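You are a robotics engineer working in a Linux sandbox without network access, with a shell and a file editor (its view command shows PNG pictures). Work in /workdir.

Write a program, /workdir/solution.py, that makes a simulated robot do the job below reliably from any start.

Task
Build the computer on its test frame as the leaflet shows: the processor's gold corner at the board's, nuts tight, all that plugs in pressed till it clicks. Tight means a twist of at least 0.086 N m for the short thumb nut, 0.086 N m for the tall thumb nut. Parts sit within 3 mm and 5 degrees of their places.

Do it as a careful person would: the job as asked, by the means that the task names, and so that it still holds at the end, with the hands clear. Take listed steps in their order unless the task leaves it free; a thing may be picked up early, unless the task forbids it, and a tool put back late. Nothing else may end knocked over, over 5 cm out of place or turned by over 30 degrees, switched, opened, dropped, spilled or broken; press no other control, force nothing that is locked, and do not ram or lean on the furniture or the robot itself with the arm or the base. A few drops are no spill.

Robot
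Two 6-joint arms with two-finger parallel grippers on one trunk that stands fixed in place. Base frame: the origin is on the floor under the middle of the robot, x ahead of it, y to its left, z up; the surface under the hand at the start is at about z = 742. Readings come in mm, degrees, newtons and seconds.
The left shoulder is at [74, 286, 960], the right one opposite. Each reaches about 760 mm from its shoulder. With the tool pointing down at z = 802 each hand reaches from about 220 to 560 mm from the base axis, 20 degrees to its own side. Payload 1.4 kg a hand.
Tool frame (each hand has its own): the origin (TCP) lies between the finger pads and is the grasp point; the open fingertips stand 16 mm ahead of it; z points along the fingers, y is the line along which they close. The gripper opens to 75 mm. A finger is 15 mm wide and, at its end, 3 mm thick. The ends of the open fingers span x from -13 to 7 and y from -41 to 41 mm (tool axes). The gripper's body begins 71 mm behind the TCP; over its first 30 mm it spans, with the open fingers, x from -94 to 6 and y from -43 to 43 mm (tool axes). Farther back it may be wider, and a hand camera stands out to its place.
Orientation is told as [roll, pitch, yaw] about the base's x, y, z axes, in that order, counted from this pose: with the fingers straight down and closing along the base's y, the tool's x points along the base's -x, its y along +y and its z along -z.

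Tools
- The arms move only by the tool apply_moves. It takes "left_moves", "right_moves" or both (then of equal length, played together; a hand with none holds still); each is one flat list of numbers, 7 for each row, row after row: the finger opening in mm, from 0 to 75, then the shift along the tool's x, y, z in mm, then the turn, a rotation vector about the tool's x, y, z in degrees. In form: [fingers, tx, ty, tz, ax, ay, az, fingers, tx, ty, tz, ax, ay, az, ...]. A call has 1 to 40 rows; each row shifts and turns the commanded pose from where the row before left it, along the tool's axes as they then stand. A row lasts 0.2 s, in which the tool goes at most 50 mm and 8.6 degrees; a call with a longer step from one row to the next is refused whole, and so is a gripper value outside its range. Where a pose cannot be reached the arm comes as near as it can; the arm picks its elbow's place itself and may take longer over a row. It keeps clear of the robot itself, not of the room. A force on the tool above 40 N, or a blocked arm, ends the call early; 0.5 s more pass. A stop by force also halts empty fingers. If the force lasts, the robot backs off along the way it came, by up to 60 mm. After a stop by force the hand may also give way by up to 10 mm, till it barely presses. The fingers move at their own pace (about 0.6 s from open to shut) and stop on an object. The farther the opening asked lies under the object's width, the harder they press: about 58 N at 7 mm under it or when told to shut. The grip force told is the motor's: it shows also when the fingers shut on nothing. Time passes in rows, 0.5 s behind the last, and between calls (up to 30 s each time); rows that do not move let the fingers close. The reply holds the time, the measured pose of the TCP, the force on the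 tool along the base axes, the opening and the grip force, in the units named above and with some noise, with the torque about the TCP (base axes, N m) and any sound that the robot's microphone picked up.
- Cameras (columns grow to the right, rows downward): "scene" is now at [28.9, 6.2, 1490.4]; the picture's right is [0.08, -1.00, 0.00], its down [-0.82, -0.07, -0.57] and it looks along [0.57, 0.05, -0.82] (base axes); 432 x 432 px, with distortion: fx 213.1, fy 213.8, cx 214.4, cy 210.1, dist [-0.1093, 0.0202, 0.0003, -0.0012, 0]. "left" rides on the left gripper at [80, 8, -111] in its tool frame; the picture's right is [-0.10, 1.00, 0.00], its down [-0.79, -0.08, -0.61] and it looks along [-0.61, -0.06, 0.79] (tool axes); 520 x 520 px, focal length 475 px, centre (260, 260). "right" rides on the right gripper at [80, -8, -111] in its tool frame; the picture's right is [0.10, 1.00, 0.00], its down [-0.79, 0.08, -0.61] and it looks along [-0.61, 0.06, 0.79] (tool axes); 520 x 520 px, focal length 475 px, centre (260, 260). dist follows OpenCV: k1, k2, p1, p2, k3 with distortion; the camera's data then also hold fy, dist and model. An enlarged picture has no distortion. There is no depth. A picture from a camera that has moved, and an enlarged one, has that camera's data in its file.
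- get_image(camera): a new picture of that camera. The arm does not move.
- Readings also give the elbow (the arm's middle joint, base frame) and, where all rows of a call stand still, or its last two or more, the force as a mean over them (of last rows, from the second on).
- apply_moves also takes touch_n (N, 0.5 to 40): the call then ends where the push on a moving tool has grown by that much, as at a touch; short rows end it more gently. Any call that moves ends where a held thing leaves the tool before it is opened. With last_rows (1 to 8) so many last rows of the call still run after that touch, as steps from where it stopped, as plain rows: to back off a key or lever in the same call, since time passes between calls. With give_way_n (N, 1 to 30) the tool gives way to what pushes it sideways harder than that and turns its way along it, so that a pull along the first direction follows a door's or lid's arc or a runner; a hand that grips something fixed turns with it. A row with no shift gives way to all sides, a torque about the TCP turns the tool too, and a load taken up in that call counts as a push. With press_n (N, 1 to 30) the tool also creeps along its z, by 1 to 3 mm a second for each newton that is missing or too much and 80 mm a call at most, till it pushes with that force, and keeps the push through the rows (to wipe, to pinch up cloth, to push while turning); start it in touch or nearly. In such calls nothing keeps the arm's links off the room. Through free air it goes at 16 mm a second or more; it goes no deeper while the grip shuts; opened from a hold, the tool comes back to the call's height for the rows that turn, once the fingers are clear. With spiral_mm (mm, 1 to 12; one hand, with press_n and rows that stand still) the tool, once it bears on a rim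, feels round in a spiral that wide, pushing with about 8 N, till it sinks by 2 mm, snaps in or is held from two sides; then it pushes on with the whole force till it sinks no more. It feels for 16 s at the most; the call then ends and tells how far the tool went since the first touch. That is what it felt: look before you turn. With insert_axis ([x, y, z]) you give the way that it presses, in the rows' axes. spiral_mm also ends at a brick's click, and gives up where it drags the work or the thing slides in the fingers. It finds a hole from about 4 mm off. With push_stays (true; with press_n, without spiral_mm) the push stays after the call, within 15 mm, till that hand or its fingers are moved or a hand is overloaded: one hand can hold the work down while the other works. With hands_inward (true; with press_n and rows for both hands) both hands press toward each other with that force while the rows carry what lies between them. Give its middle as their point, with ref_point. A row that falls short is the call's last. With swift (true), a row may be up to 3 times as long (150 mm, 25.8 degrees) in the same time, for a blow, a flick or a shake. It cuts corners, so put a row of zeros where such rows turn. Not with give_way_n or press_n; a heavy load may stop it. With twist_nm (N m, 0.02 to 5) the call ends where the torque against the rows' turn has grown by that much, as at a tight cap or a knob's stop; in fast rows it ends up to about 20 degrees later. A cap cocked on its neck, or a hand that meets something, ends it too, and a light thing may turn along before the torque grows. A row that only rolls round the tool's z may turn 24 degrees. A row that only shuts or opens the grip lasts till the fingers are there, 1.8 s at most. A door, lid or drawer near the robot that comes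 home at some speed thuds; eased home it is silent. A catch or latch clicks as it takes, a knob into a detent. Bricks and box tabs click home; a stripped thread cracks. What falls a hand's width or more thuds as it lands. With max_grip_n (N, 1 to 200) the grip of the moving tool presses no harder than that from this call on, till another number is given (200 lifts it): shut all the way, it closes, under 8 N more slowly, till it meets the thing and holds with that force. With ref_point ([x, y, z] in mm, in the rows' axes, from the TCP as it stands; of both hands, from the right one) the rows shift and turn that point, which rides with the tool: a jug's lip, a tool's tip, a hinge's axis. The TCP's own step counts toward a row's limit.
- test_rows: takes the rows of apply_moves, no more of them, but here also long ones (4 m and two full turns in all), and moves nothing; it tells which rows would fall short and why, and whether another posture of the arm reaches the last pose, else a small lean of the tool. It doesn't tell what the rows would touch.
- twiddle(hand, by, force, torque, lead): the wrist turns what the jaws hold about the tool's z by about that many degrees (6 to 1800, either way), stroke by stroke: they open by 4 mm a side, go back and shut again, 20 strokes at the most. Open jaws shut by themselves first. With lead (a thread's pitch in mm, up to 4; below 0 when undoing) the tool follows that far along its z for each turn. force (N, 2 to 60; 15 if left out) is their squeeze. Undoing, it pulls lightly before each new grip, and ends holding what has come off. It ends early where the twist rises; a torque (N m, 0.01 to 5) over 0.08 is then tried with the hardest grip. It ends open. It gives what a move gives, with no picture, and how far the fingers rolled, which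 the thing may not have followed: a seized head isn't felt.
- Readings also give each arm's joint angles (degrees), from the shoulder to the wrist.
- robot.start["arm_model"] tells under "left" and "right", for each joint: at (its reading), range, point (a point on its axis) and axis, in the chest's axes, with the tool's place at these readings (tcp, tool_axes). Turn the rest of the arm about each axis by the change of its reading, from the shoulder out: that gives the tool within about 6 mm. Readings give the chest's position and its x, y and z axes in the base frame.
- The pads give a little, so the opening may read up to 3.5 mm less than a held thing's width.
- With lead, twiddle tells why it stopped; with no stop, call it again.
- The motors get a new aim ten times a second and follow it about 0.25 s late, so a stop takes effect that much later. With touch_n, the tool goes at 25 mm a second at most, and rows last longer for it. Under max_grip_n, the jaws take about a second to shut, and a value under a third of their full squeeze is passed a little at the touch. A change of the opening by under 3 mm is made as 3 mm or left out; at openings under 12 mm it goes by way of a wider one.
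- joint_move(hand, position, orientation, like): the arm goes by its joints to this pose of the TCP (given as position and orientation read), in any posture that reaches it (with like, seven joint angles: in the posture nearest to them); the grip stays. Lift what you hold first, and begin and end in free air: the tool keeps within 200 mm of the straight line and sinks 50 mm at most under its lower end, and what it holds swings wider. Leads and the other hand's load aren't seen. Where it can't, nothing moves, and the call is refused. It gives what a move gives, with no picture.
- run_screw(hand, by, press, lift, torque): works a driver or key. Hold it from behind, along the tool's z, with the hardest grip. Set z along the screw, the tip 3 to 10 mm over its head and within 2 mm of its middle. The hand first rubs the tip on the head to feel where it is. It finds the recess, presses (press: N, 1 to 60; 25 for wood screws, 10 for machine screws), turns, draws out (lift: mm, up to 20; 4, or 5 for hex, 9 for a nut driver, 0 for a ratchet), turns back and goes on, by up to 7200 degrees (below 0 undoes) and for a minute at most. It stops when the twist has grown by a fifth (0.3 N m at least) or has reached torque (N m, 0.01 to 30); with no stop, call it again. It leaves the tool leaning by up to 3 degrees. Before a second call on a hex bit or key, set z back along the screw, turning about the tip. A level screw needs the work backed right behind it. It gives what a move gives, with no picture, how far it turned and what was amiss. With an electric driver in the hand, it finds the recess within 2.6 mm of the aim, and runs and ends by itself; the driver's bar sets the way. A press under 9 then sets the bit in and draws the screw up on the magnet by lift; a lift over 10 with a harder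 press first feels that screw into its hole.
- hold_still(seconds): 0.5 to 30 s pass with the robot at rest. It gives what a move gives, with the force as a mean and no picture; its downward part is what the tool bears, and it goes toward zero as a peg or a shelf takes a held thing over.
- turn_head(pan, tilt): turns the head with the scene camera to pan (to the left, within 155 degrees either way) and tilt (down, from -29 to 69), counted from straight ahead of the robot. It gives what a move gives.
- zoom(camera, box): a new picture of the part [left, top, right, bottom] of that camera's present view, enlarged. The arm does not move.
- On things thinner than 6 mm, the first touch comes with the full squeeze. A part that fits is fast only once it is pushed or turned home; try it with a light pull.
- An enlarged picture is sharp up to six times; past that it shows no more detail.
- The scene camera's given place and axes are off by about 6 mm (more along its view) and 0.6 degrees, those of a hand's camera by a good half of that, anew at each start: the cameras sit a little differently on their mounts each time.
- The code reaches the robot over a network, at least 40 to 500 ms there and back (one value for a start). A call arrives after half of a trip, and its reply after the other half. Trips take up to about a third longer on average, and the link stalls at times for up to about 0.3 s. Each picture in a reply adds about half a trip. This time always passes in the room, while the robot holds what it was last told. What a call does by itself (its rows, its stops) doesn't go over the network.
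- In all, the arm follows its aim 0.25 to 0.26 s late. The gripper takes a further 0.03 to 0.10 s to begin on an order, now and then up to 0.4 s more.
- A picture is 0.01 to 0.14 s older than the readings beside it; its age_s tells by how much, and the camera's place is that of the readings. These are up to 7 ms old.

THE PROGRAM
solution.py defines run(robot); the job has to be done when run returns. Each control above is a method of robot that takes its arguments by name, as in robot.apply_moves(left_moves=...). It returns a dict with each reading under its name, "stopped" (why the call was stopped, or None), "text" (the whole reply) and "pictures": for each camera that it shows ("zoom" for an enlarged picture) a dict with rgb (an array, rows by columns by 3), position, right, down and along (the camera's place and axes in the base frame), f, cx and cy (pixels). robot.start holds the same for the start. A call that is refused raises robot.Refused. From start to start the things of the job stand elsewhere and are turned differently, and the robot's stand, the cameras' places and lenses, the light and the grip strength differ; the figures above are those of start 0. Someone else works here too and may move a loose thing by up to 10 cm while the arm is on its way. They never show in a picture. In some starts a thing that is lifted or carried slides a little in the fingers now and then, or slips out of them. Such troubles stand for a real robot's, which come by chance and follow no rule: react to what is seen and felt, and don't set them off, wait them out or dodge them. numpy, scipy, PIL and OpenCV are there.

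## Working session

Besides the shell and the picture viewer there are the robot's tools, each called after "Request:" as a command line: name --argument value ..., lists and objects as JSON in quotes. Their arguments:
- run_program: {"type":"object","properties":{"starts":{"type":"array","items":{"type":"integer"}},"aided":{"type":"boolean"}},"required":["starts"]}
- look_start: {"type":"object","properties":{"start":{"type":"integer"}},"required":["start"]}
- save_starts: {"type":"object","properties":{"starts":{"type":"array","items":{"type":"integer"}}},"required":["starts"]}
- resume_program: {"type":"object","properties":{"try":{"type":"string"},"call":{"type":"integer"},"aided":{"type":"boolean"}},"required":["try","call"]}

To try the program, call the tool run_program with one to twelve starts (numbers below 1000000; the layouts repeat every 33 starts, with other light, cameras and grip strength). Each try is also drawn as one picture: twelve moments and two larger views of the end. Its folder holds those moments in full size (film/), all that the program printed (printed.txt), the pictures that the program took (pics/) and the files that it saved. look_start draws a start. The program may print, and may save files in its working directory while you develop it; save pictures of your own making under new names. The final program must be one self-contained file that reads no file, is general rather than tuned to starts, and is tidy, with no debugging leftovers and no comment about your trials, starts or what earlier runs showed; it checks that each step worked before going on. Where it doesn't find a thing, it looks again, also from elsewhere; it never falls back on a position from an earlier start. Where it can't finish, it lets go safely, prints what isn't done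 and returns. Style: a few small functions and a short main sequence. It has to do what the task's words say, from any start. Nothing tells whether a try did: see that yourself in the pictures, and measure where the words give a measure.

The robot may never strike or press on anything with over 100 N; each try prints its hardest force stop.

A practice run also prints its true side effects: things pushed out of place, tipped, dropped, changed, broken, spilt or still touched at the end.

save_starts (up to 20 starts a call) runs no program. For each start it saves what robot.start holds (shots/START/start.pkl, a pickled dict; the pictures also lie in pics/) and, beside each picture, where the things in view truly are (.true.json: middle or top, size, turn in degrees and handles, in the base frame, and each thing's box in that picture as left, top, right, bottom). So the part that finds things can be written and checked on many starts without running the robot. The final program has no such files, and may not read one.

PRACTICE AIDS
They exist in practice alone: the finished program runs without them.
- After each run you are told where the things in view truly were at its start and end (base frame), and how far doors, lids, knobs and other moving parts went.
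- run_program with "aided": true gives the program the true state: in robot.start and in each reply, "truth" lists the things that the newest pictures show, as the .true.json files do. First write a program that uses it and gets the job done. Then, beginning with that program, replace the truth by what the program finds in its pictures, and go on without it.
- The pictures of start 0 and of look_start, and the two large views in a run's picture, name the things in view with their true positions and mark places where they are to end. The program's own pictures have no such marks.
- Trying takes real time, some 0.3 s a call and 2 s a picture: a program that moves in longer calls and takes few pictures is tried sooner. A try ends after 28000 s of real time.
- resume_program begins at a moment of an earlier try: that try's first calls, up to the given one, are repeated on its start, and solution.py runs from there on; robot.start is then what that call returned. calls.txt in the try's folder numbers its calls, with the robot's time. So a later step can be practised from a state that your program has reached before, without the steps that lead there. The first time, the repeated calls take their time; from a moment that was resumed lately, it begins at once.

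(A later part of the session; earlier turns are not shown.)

View /tmp/m.png

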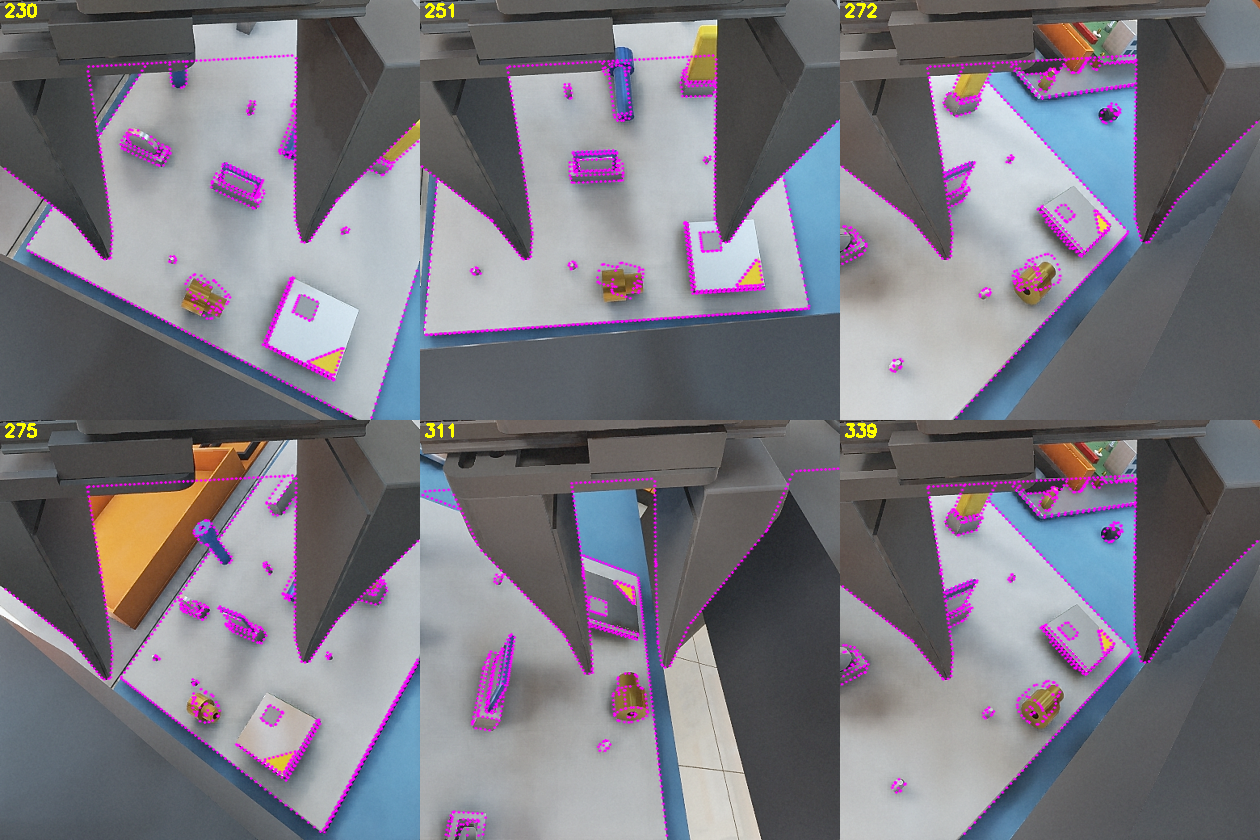

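```bash
cd /workdir; ls; wc -l src/*.py; cat src/40_kin.py src/57_room.py
```

```text
exp
mont.py
pics
runs
shots
solution.py
src
start0
   125 src/10_geom.py
    78 src/20_models.py
    87 src/25_parts.py
   206 src/30_vision.py
    56 src/40_kin.py
   226 src/50_world.py
   181 src/55_search.py
    85 src/57_room.py
   154 src/60_arm.py
   163 src/65_bench.py
    81 src/70_find.py
   336 src/75_plan.py
   333 src/80_skills.py
   159 src/85_fit.py
    88 src/90_main.py
  2358 total


# ---------------------------------------------------------------- the arms' geometry

SIDE = {'left': 1, 'right': -1}
RANGES = np.array([[-148, 173], [-88, 118], [25, 172], [-88, 88], [2, 178], [-118, 118]])
STIFFNESS = np.array([80, 80, 80, 12, 10, 10])  # N m per radian
DRAG = np.array([.13, .38, .14, .08, .27, .15])  # degrees by which friction holds each joint back


def joints_for(side, poses):
    """The six joint angles that put the tool at a pose (or at each of many); the arm is stretched out where it is too far."""
    s, x, y, z = SIDE[side], poses[..., :3, 0], poses[..., :3, 1], poses[..., :3, 2]
    wrist = poses[..., :3, 3] - 166.4 * z - 44 * x - [60, 300 * s, 960]
    heading = np.arctan2(wrist[..., 1], wrist[..., 0])
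    ahead = unit(wrist * [1, 1, 0])
    pitch = np.arctan2((z * ahead).sum(-1), z[..., 2]) % (2 * np.pi)
    r, h = (wrist * ahead).sum(-1) - 20 - 73.8 * np.sin(pitch), wrist[..., 2] - 73.8 * np.cos(pitch)
    bend = np.arccos(np.clip((r * r + h * h - 264 ** 2 - 252.2 ** 2) / (2 * 264 * 252.2), -1, np.cos(np.radians(12))))
    shoulder = np.arctan2(r, h) - np.arctan2(252.2 * np.sin(bend), 264 + 252.2 * np.cos(bend))
    elbow = bend + np.radians(13.76)
    k = np.cos(pitch)[..., None] * ahead - np.sin(pitch)[..., None] * Z
    sway = np.arcsin(np.clip(np.cross(ahead, z)[..., 2], -1, 1))
    return np.degrees(np.stack([-s * heading, shoulder, elbow, pitch - shoulder - elbow, np.pi / 2 + s * sway,
                                s * np.arctan2((k * y).sum(-1), (k * x).sum(-1))], -1))


def strain(joints):
    """A cost that grows as the joints near the ends of their ranges; infinite where they leave no room for corrections."""
    room = np.minimum(joints - RANGES[:, 0], RANGES[:, 1] - joints)
    return np.where(room.min(-1) < 4, np.inf, (6 / np.maximum(room, 4) ** 2 * [4, 4, 30, 4, 4, 4]).sum(-1))


def chain(side, joints):
    """The tool's pose at these joint angles (or at each set of many), and each joint's place and axis."""
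    s, angles = SIDE[side], np.moveaxis(np.radians(joints - np.array([0, 0, 0, 0, 90, 0])), -1, 0)[..., None, None]
    pose, places, axes = shift(60, 300 * s, 960) + 0 * angles[0], [], []
    for offset, axis, angle in zip((0 * X, 20 * X, 264 * Z, 245 * Z - 60 * X, 73.8 * Z, 0 * X), (-s * Z, Y, Y, Y, -s * X, -s * Z), angles):
        (x, y, z), pose = axis, pose @ shift(*offset)
        places.append(pose[..., :3, 3])
        axes.append(pose[..., :3, :3] @ axis)
        skew = np.array([[0, -z, y, 0], [z, 0, -x, 0], [-y, x, 0, 0], [0, 0, 0, 0]])
        pose = pose @ (np.eye(4) + np.sin(angle) * skew + (1 - np.cos(angle)) * (skew @ skew))
    return pose @ shift(44, 0, 166.4), np.stack(places, -2), np.stack(axes, -2)


def jacobian(side, joints):
    """Shift (mm) and turn (degrees) of the tool per degree of each joint."""
    pose, places, axes = chain(side, joints)
    return np.c_[np.radians(np.cross(axes, pose[:3, 3] - places)), axes].T


def lead(side, joints, force, point):
    """By how many degrees the commanded joints have to lead the joints for the hand to push with a force at a point."""
    _, places, axes = chain(side, joints)
    return np.degrees(np.cross(axes, point - places) @ force / 1000 / STIFFNESS)


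# ---------------------------------------------------------------- room to move

FINGER_DOTS = [dots(FINGER_BULK[:2], 4), dots(FINGER_BULK[2:4], 10), dots(FINGER_BULK[4:], 20)]
PALM_DOTS, BODY_DOTS, WRIST_MIDDLE = dots(PALM, 12), dots(PALM + WRIST, 22), np.array([-44, 0, -100])


def opening_for(width):
    return float(np.clip(width + 11, 15, 75))


def hand_dots(gap):
    """Points on the gripper in three groups, from the fingertips back."""
    tips, middle, roots = (np.r_[p + gap / 2 * Y, p * [1, -1, 1] - gap / 2 * Y] for p in FINGER_DOTS)
    return tips, middle, np.r_[roots, BODY_DOTS]


def way_out(points):
    """The shift that brings all of these points out from under the chest."""
    return shift(x=np.max(CHEST_FRONT + 6 - points[points[:, 2] < 795, 0], initial=0))


def body_at(poses):
    """Points on the gripper's body for each of many tool poses."""
    return BODY_DOTS[::3] @ poses[:, :3, :3].transpose(0, 2, 1) + poses[:, None, :3, 3]


def apart(first, second):
    """For pairs of tool poses, each given with its arm's shoulder, about how near the middles of the two arms come."""
    spines = []
    for shoulder, poses in (first, second):
        points = [poses[..., :3, :] @ (*WRIST_MIDDLE - back * Z, 1) for back in (0, 35, 70, 140)]
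        elbow = .6 * shoulder + .4 * points[2] + 190 * Z
        spines.append(np.stack(points + [points[3] + part * (elbow - points[3]) for part in (.25, .5, .75, 1)], -2))
    return norm(spines[0][..., None, :] - spines[1][..., None, :, :], axis=-1).min((-1, -2))


class Heights:
    """The height of everything on the table, as a map; whatever clears it can also be lifted straight up."""

    CORNER, CELL, SHAPE = np.array([0, -800]), 1.25, (680, 1280)

    def __init__(self, bodies):
        self.maps = {0: np.full(self.SHAPE, TABLE_TOP - 30, np.float32)}
        self.chest = np.float32(CHEST_TOP * any(solids is CHEST for solids, _ in bodies))
        for points in sorted((apply(pose, s.points) for solids, pose in bodies for s in solids if s is not CHEST[0]), key=lambda p: p[:, 2].max()):
            corners = cv2.convexHull(np.int32((points[:, :2] - self.CORNER)[:, ::-1] / self.CELL * 16))
            cv2.fillConvexPoly(self.maps[0], corners, float(points[:, 2].max()), shift=4)

    def at(self, points, margin=0):
        """The greatest height within the margin of each point; with a margin below 0, the least."""
        if margin not in self.maps:
            disc = cv2.getStructuringElement(cv2.MORPH_ELLIPSE, (2 * round(abs(margin) / self.CELL) + 1,) * 2)
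            self.maps[margin] = (cv2.dilate if margin > 0 else cv2.erode)(self.maps[0], disc)
        cells = np.clip((points[..., :2] - self.CORNER) / self.CELL + .5, 0, np.array(self.SHAPE) - 1).astype(int)
        chest = (points[..., 0] < CHEST_FRONT + margin) & (points[..., 2] > UNDER_CHEST) & (abs(points[..., 1]) < 425)
        return np.maximum(self.maps[margin][cells[..., 0], cells[..., 1]], chest * self.chest)

    def headroom(self, poses, points, margin):
        """For each pose, how far the points, taken that much wider, are above everything."""
        moved = np.float32(points) @ np.float32(poses[:, :3, :3]).transpose(0, 2, 1) + np.float32(poses[:, None, :3, 3])
        return (moved[..., 2] - self.at(moved, margin)).min(1)

    def wrist_room(self, arm, poses):
        """For each pose of an arm's tool, how far the motor that stands out from its wrist is above everything."""
        _, places, axes = chain(arm.side, arm.joints_at(poses))
        motors = places[:, 4] + 75 * SIDE[arm.side] * axes[:, 4]
        return motors[:, 2] - 40 - self.at(motors, 40)

    def sight(self, points, eyes):
        """Points on the lines of sight from some points to each of many eyes, and the share of the lines that is blocked."""
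        lines = points[:, None] + unit(eyes - points.mean(0))[:, None, None] * np.arange(12, 200, 4)[:, None]
        return lines, (self.at(lines, 2) > lines[..., 2]).any(2).mean(1)

    def squeeze(self, poses, gap):
        """For each pose, a cost for how little room the gripper has there; infinite where it would touch."""
        cost = np.zeros(len(poses))
        for points, least, margins, prices in zip(hand_dots(gap), (-.8, 2, 4), ((1.3, 4), (2.5, 5, 9), (4, 9, 18)), ((1.2,), (1.5, .7), (1.5, .7))):
            free = np.flatnonzero(np.isfinite(cost))
            room = self.headroom(poses[free], points, margins[0])
            cost[free] += np.where(room < least, np.inf, max(least, .4) / room.clip(.4) + (.4 - room).clip(0))
            free = free[room >= least]
            cost[free] += sum(price * (self.headroom(poses[free], points, margin) < min(least, 0)) for margin, price in zip(margins[1:], prices))
        return cost
```

```bash
cd /workdir; cat src/60_arm.py src/65_bench.py
```

```text
# ---------------------------------------------------------------- moving the arms

class Trouble(Exception):
    """A step did not go as planned."""


class Arm(Hand):
    """A hand that can be moved. Its aim, the commanded joints, has to lead the joints by a bias, by their drag and for its load."""

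    def __init__(self, bench, side):
        super().__init__(bench.world, side)
        self.bench, self.load, self.opening, self.checks, self.misses, self.adrift = bench, None, 75., 0, 0, False
        self.read(bench.robot.start)
        self.aim, self.bias, self.drag, self.vague = self.joints, np.zeros(6), np.zeros(6), 9.

    def read(self, reply):
        reading = shift(*reply[self.side + '_position'])
        reading[:3, :3] = Rotation.from_euler('xyz', reply[self.side + '_orientation'], degrees=True).as_matrix() * [-1, 1, -1]
        self.take(reading)
        self.gap, self.force = reply[self.side + '_finger_gap'], np.array(reply[self.side + '_contact_force'])

    def other(self):
        return next(arm for arm in self.bench.arms if arm is not self)

    def tip(self):
        return apply(self.pose(), TIP * Z)

    def dots(self):
        """Points on the gripper and on its load."""
        if not self.load:
            return np.concatenate(hand_dots(self.opening))
        return np.concatenate([*hand_dots(self.gap), apply(self.load.local, self.load.kind.dots)])

    def steps(self, aims, pace=1.):
        """The aims with enough between them that each is one row from the one before."""
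        found, last = [], self.aim
        for aim in np.clip(aims, RANGES[:, 0] + 1, RANGES[:, 1] - 1):
            step = jacobian(self.side, last) @ (aim - last) / pace
            count = int(max(norm(step[:3]) / 40, norm(step[3:]) / 8.1, abs(aim - last).max() / 12 / pace)) + 1
            found += list(np.linspace(last, aim, count + 1)[1:])
            last = aim
        return found

    def rows(self, aims):
        poses = chain(self.side, np.array([self.aim, *aims]))[0]
        return [round(float(v), 4) for step in inv(poses[:-1]) @ poses[1:] for v in (self.opening, *step[:3, 3], *turn_of(step))]

    def follow(self, aims, expected=None, **options):
        return self.bench.play({self: self.steps(aims, 2.5 if options.get('swift') else 1)}, expected, **options)

    def grip(self, opening, force=200):
        self.opening = opening
        self.follow([self.aim], max_grip_n=force)

    def release(self):
        self.load = None
        self.grip(self.opening or opening_for(self.gap + 1))

    def line(self, *poses):
        """The joints along the straight ways from pose to pose."""
        found = [self.pose()]
        for pose in poses:
            start, step = found[-1], step_to(found[-1], pose)
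            count = int(max(norm(step[:3]) / 15, norm(step[3:]) / 5)) + 1
            found += [about(start[:3, 3], step * (k + 1) / count) @ start for k in range(count)]
        return self.joints_at(np.array(found[1:]))

    def holding(self, joints):
        """The aim that holds the arm, with its load, at these joints."""
        if not self.load:
            return joints + self.bias
        middle = apply(chain(self.side, joints)[0] @ self.load.local, self.load.kind.middle)
        return joints + self.bias + lead(self.side, joints, self.load.kind.weight * Z, middle)

    def led(self, way):
        """The aims that bring the joints along a way."""
        aims = []
        for last, joints in zip([self.joints, *way], way):
            self.drag = np.where(abs(joints - last) > .03, DRAG * np.sign(joints - last), self.drag)
            aims.append(self.holding(joints) + self.drag)
        return aims

    def move(self, way, first=(), **options):
        """Leads the joints along a way, after some first aims, and learns the bias from where they stop."""
        start = self.place()
        self.follow([*first, *self.led(way)], **options)
        self.vague += .25 + (norm(self.place() - start) / 70) ** 2
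        self.vague /= self.vague + 1
        self.bias = (self.bias + self.vague * (self.aim - self.drag - self.holding(self.joints))).clip(-9, 9)

    def glide(self, *poses):
        self.move(self.line(*poses))

    def reach(self, pose, within, times=3):
        """Glides to a pose, again if the fingertips are not within so many mm of their place."""
        for _ in range(times):
            if norm(apply(pose, TIP * Z) - self.tip()) > within:
                self.glide(pose)

    def land(self, poses, force, point):
        """Glides through the poses and at the last presses straight down with a force, at a point."""
        aims = self.led(self.line(*poses))
        self.follow(aims + [aims[-1] + lead(self.side, self.joints, -share * force * Z, point) for share in (0, .5, 1)])

    def push(self, pose, force, point):
        """Pushes with a force at a point, as if the hand were to stay in this pose. Tells whether the arm could."""
        aim = self.holding(self.joints_at(pose)) + lead(self.side, self.joints, force, point)
        reply = self.follow(np.linspace(self.aim, aim, 5)[1:], 'out of reach|stopped')
        return not reply['stopped'] and 'out of reach' not in reply['text']

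    def lift(self, height):
        """Goes straight up, also with a new load, and there sets the robot's commanded pose anew if it may be off."""
        out = way_out(apply(self.pose(), self.dots()))
        if out[0, 3] > 2:
            self.move(self.line(shift(z=10) @ self.pose(), shift(z=10) @ out @ self.pose()), expected='out of reach')
        goal = shift(z=height) @ self.pose()
        for _ in range(4):
            self.vague += 9
            self.move(self.line(goal), expected='out of reach')
            if self.place()[2] > goal[2, 3] - max(8, height / 4):
                break
        else:
            raise Trouble(f'the {self.side} hand is caught')
        if self.adrift:
            aim, pose, self.adrift = self.joints, chain(self.side, self.joints)[0], False
            angles = Rotation.from_matrix(pose[:3, :3] * [-1, 1, -1]).as_euler('xyz', degrees=True)
            self.bench.call('joint_move', hand=self.side, position=pose[:3, 3].tolist(), orientation=angles.tolist(),
                            like=np.insert(aim, 2, 0).tolist())
            self.aim, self.bias = aim, self.bias + aim - self.holding(self.joints)

    def route(self, pose):
        """The joints on a way up, over everything and down to a pose."""
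        goal, heights = self.joints_at(pose), self.bench.heights(self.load, *self.bench.arms)
        poses = np.array([self.pose_at(q) for q in np.linspace(self.joints, goal, int(abs(goal - self.joints).max() / 3) + 3)])
        room = min(20 + self.load.kind.size / 6, 42) if self.load else 20
        height = poses[:, 2, 3] + np.maximum(room - heights.headroom(poses, self.dots(), 18), 10 - heights.wrist_room(self, poses)).clip(0)
        poses[:, 2, 3] = np.minimum(np.maximum.accumulate(height), np.maximum.accumulate(height[::-1])[::-1])
        over = self.joints_at(poses)
        over = np.r_[over[:1], over[:-1:2], over[-1:], over[-1:]]
        down = [shift(z=z) @ pose for z in np.arange(0, max(poses[-1, 2, 3] - pose[2, 3], 1), 25)[::-1]]
        return np.clip(np.r_[self.line(poses[0]), over, self.joints_at(np.array(down))], RANGES[:, 0] + 3, RANGES[:, 1] - 3)

    def travel(self, pose):
        self.vague += 2
        self.move(self.route(pose))
        if self.load:
            self.load.loosen((.5, .1, .5, .3, 1, .3), self.pose(), self.place())

    def park(self):
        pose = shift(150, 520 * SIDE[self.side], 1000) @ turn(z=40 * SIDE[self.side]) @ OVER
        if norm(pose[:3, 3] - self.place()) > 40:
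            self.travel(pose)


# ---------------------------------------------------------------- the bench: the robot and all that it knows

class Part(Thing):
    """One part of the computer. It has no shape in the world while it is not known where it is."""

    def __init__(self, world, kind):
        super().__init__(world, kind.name, None)
        self.kind, self.stray, self.fitted, self.missed = kind, True, False, []

    def holder(self):
        return self.parent if isinstance(self.parent, Hand) else None

    def put(self, parent, local, doubt, stray=False):
        self.settle(parent, local, doubt)
        self.solids, self.stray = self.kind.solids, stray

    def unsettle(self):
        super().unsettle()
        if not self.holder() and self.kind is not BOARD:
            self.loosen((2, 2, 1.5, 4, 4, 4))

    def middle(self):
        return apply(self.pose(), self.kind.middle)

    def turn_round(self, views, margin=.22):
        """Corrects the part's pose if its colours show that it is the other way round. Tells whether they do."""
        scene, pose = self.world.bodies([self]), self.pose()
        for twin in self.kind.twins:
            votes = sum((favour(view, scene, self.solids, pose, pose @ twin) for view in views), [])
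            note('  twin', len(votes), sum(votes) / (len(votes) + 45))
            if sum(votes) / (len(votes) + 45) > margin:
                self.local, margin = inv(self.base()) @ pose @ twin, sum(votes) / (len(votes) + 45)
        return not np.allclose(pose, self.pose())

    def level(self):
        """Turns a round part that lies about its own axis, so that its y is level."""
        up = self.pose()[2, :3]
        if len(self.kind.turns) > 4 and abs(up[2]) < .9:
            self.local = self.local @ turn(z=np.degrees(np.arctan2(up[1], up[0])))


class Bench:
    def __init__(self, robot):
        self.robot, self.world, self.clicks, self.attempt = robot, World(), 0, 0
        self.arms = [Arm(self, side) for side in SIDE]
        self.head, self.table, self.frame, *self.trays = (
            Thing(self.world, name, None) for name in ('head', 'table', 'frame', 'left tray', 'right tray'))
        self.chest, self.parts = Thing(self.world, 'chest', CHEST), []
        for tray, homes in zip(self.trays, (LEFT_HOMES, RIGHT_HOMES)):
            for kind, home in homes:
                self.parts.append(Part(self.world, kind))
                self.parts[-1].settle(tray, home, (1, 1, .3, .1, .1, .5) if kind in (BOARD, PROCESSOR) else (.7, 1, .4, .7, 2.5, 1))
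                self.parts[-1].stray = False
        self.parts += [Part(self.world, kind) for kind in STRAYS]
        self.board = self.parts[0]
        self.lenses = {name: {**picture, 'size': len(picture['rgb'])} for name, picture in robot.start['pictures'].items()}

    def call(self, name, **arguments):
        reply = getattr(self.robot, name)(**arguments)
        for arm in self.arms if 'left_position' in reply else ():
            arm.read(reply)
        words = re.findall(r'\w+', reply.get('text', ''))
        self.clicks += ('snap' in words) - ('pop' in words)
        return reply

    def play(self, aims, expected=None, **options):
        """Leads one arm or both through their aims. Raises Trouble if the robot stops early or falls short, unless that is expected."""
        count = max(map(len, aims.values()))
        aims = {arm: list(way) + [way[-1]] * (count - len(way)) for arm, way in aims.items()}
        for first in range(0, count, 40):
            rows = {arm.side + '_moves': arm.rows(way[first:first + 40]) for arm, way in aims.items()}
            reply = self.call('apply_moves', **rows, **options)
            short = re.search(r'out of reach.*?row (\d+)', reply['text'])
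            for arm, way in aims.items():
                arm.aim = way[first:first + (int(short[1]) if short else 40)][-1]
                arm.adrift |= bool(short or reply['stopped'])
                if reply['stopped']:
                    arm.aim, arm.bias, arm.vague = arm.joints, np.zeros(6), 9.
                    arm.adrift = 'now the measured one' not in reply['text']
            self.check_loads()
            if short or reply['stopped']:
                if expected and re.search(expected, reply['text']):
                    break
                raise Trouble(reply['stopped'] or 'a pose was out of reach')
        return reply

    def check_loads(self):
        """Raises Trouble if a part has slipped out of a hand, and then takes it to lie right below."""
        for arm in self.arms:
            if arm.load and arm.gap < .8:
                part, arm.load = arm.load, None
                fall = self.heights(part, self.chest, *self.arms).headroom(part.pose()[None], part.kind.feet, -2)[0]
                part.put(None, shift(z=-fall) @ part.pose(), (3,) * 6, stray=True)
                raise Trouble(f'the {part.name} has slipped out of the hand')

    def heights(self, *without):
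        return Heights(self.world.bodies(without))

    def face_table(self):
        self.call('turn_head', pan=0, tilt=60)
        self.head.settle(None, self.picture().told, (5, 5, 8, .6, .6, .6))

    def picture(self, arm=None, points=None):
        """A view of a hand's camera (the head's if none), enlarged round these points if there are any."""
        name, camera = (arm.side, arm.camera) if arm else ('scene', self.head)
        if points is None:
            view = View(self.call('get_image', camera=name)['pictures'][name], camera)
        else:
            view = View(self.call('zoom', camera=name, box=self.box_round(name, camera, points))['pictures']['zoom'], camera)
        if arm:
            arm.take(view.told @ inv(MOUNT[name]))
        view.pose = camera.pose()
        return view

    def pixels_of(self, name, camera, points):
        lens, local = self.lenses[name], apply(inv(camera.pose()), points)
        flat, (k1, k2, *_) = local[:, :2] / np.maximum(local[:, 2:], 1), lens.get('dist', (0, 0))
        square = (flat ** 2).sum(1, keepdims=True)
        return [lens['cx'], lens['cy']] + lens['f'] * flat * (1 + k1 * square + k2 * square ** 2), lens['size']

    def box_round(self, name, camera, points):
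        pixels, size = self.pixels_of(name, camera, points)
        pixels = pixels.clip(0, size)
        least = size / 2 * max(self.lenses[name]['f'] / norm(points.mean(0) - camera.place()) / 6.5, .18)
        half = min(max(np.ptp(pixels, axis=0).max() / 2 + size / 25, least), size / 2)
        centre = np.clip((pixels.min(0) + pixels.max(0)) / 2, half, size - half)
        return [float(v) for v in np.r_[centre - half, centre + half]]

    def look(self, arm):
        """Learns from the large things in a hand camera's view where the camera is, and where they are. Gives the view."""
        view, hands = self.picture(arm), [body for hand in self.arms for body in hand.bodies()]
        found = [self.world.observe(thing, view)[0] for thing in (self.frame, self.board, *self.trays) if thing.solids
                 and not isinstance(thing.parent, Arm) and len(outline(view, thing.bodies(), hands)[0]) > 150]
        arm.misses = 0 if any(found) else arm.misses + (False in found)
        if arm.misses == 2:
            raise Trouble(f'the {arm.side} hand has lost its bearings')
        if not arm.load and arm.gap > 14 and arm.checks < 6:
            arm.checks += any(self.world.observe(arm, view))
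        return view

    def examine(self, arms, part, parent=None, seat=None):
        """Fits a part to an enlarged picture from each arm, after the parent if that has a seat for it. Gives the views that show the part."""
        points = apply(part.pose(), part.kind.points)
        if parent:
            points = np.r_[points, apply(parent.pose() @ seat, grid(-25, 26, -25, 26, 50))]
        views = [self.picture(arm, points) for arm in arms]
        for arm, view in zip(arms, views):
            if parent and False in self.world.observe(parent, view, whole=self.frame, least=.17):
                arm.unsettle()
        return list(itertools.compress(views, self.world.observe(part, *views)))

    def overview(self):
        """A sharp view of the whole table from the head."""
        (low, high), pictures = np.sort(self.pixels_of('scene', self.head, grid(165, 790, -580, 600, 20, TABLE_TOP))[0], 0)[[0, -1]], []
        size = self.lenses['scene']['size']
        side = max(size / 6, (high[1] - low[1]) / 2 + 4)
        for left in np.linspace(low[0], high[0] - side, int((high[0] - low[0]) / (side - 8)) + 1).clip(0, size - side):
            for top in (low[1], high[1] - side):
                box = [float(v) for v in (left, top, left + side, top + side)]
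                pictures.append(self.call('zoom', camera='scene', box=box)['pictures']['zoom'])
        return mosaic(pictures, self.head)
```

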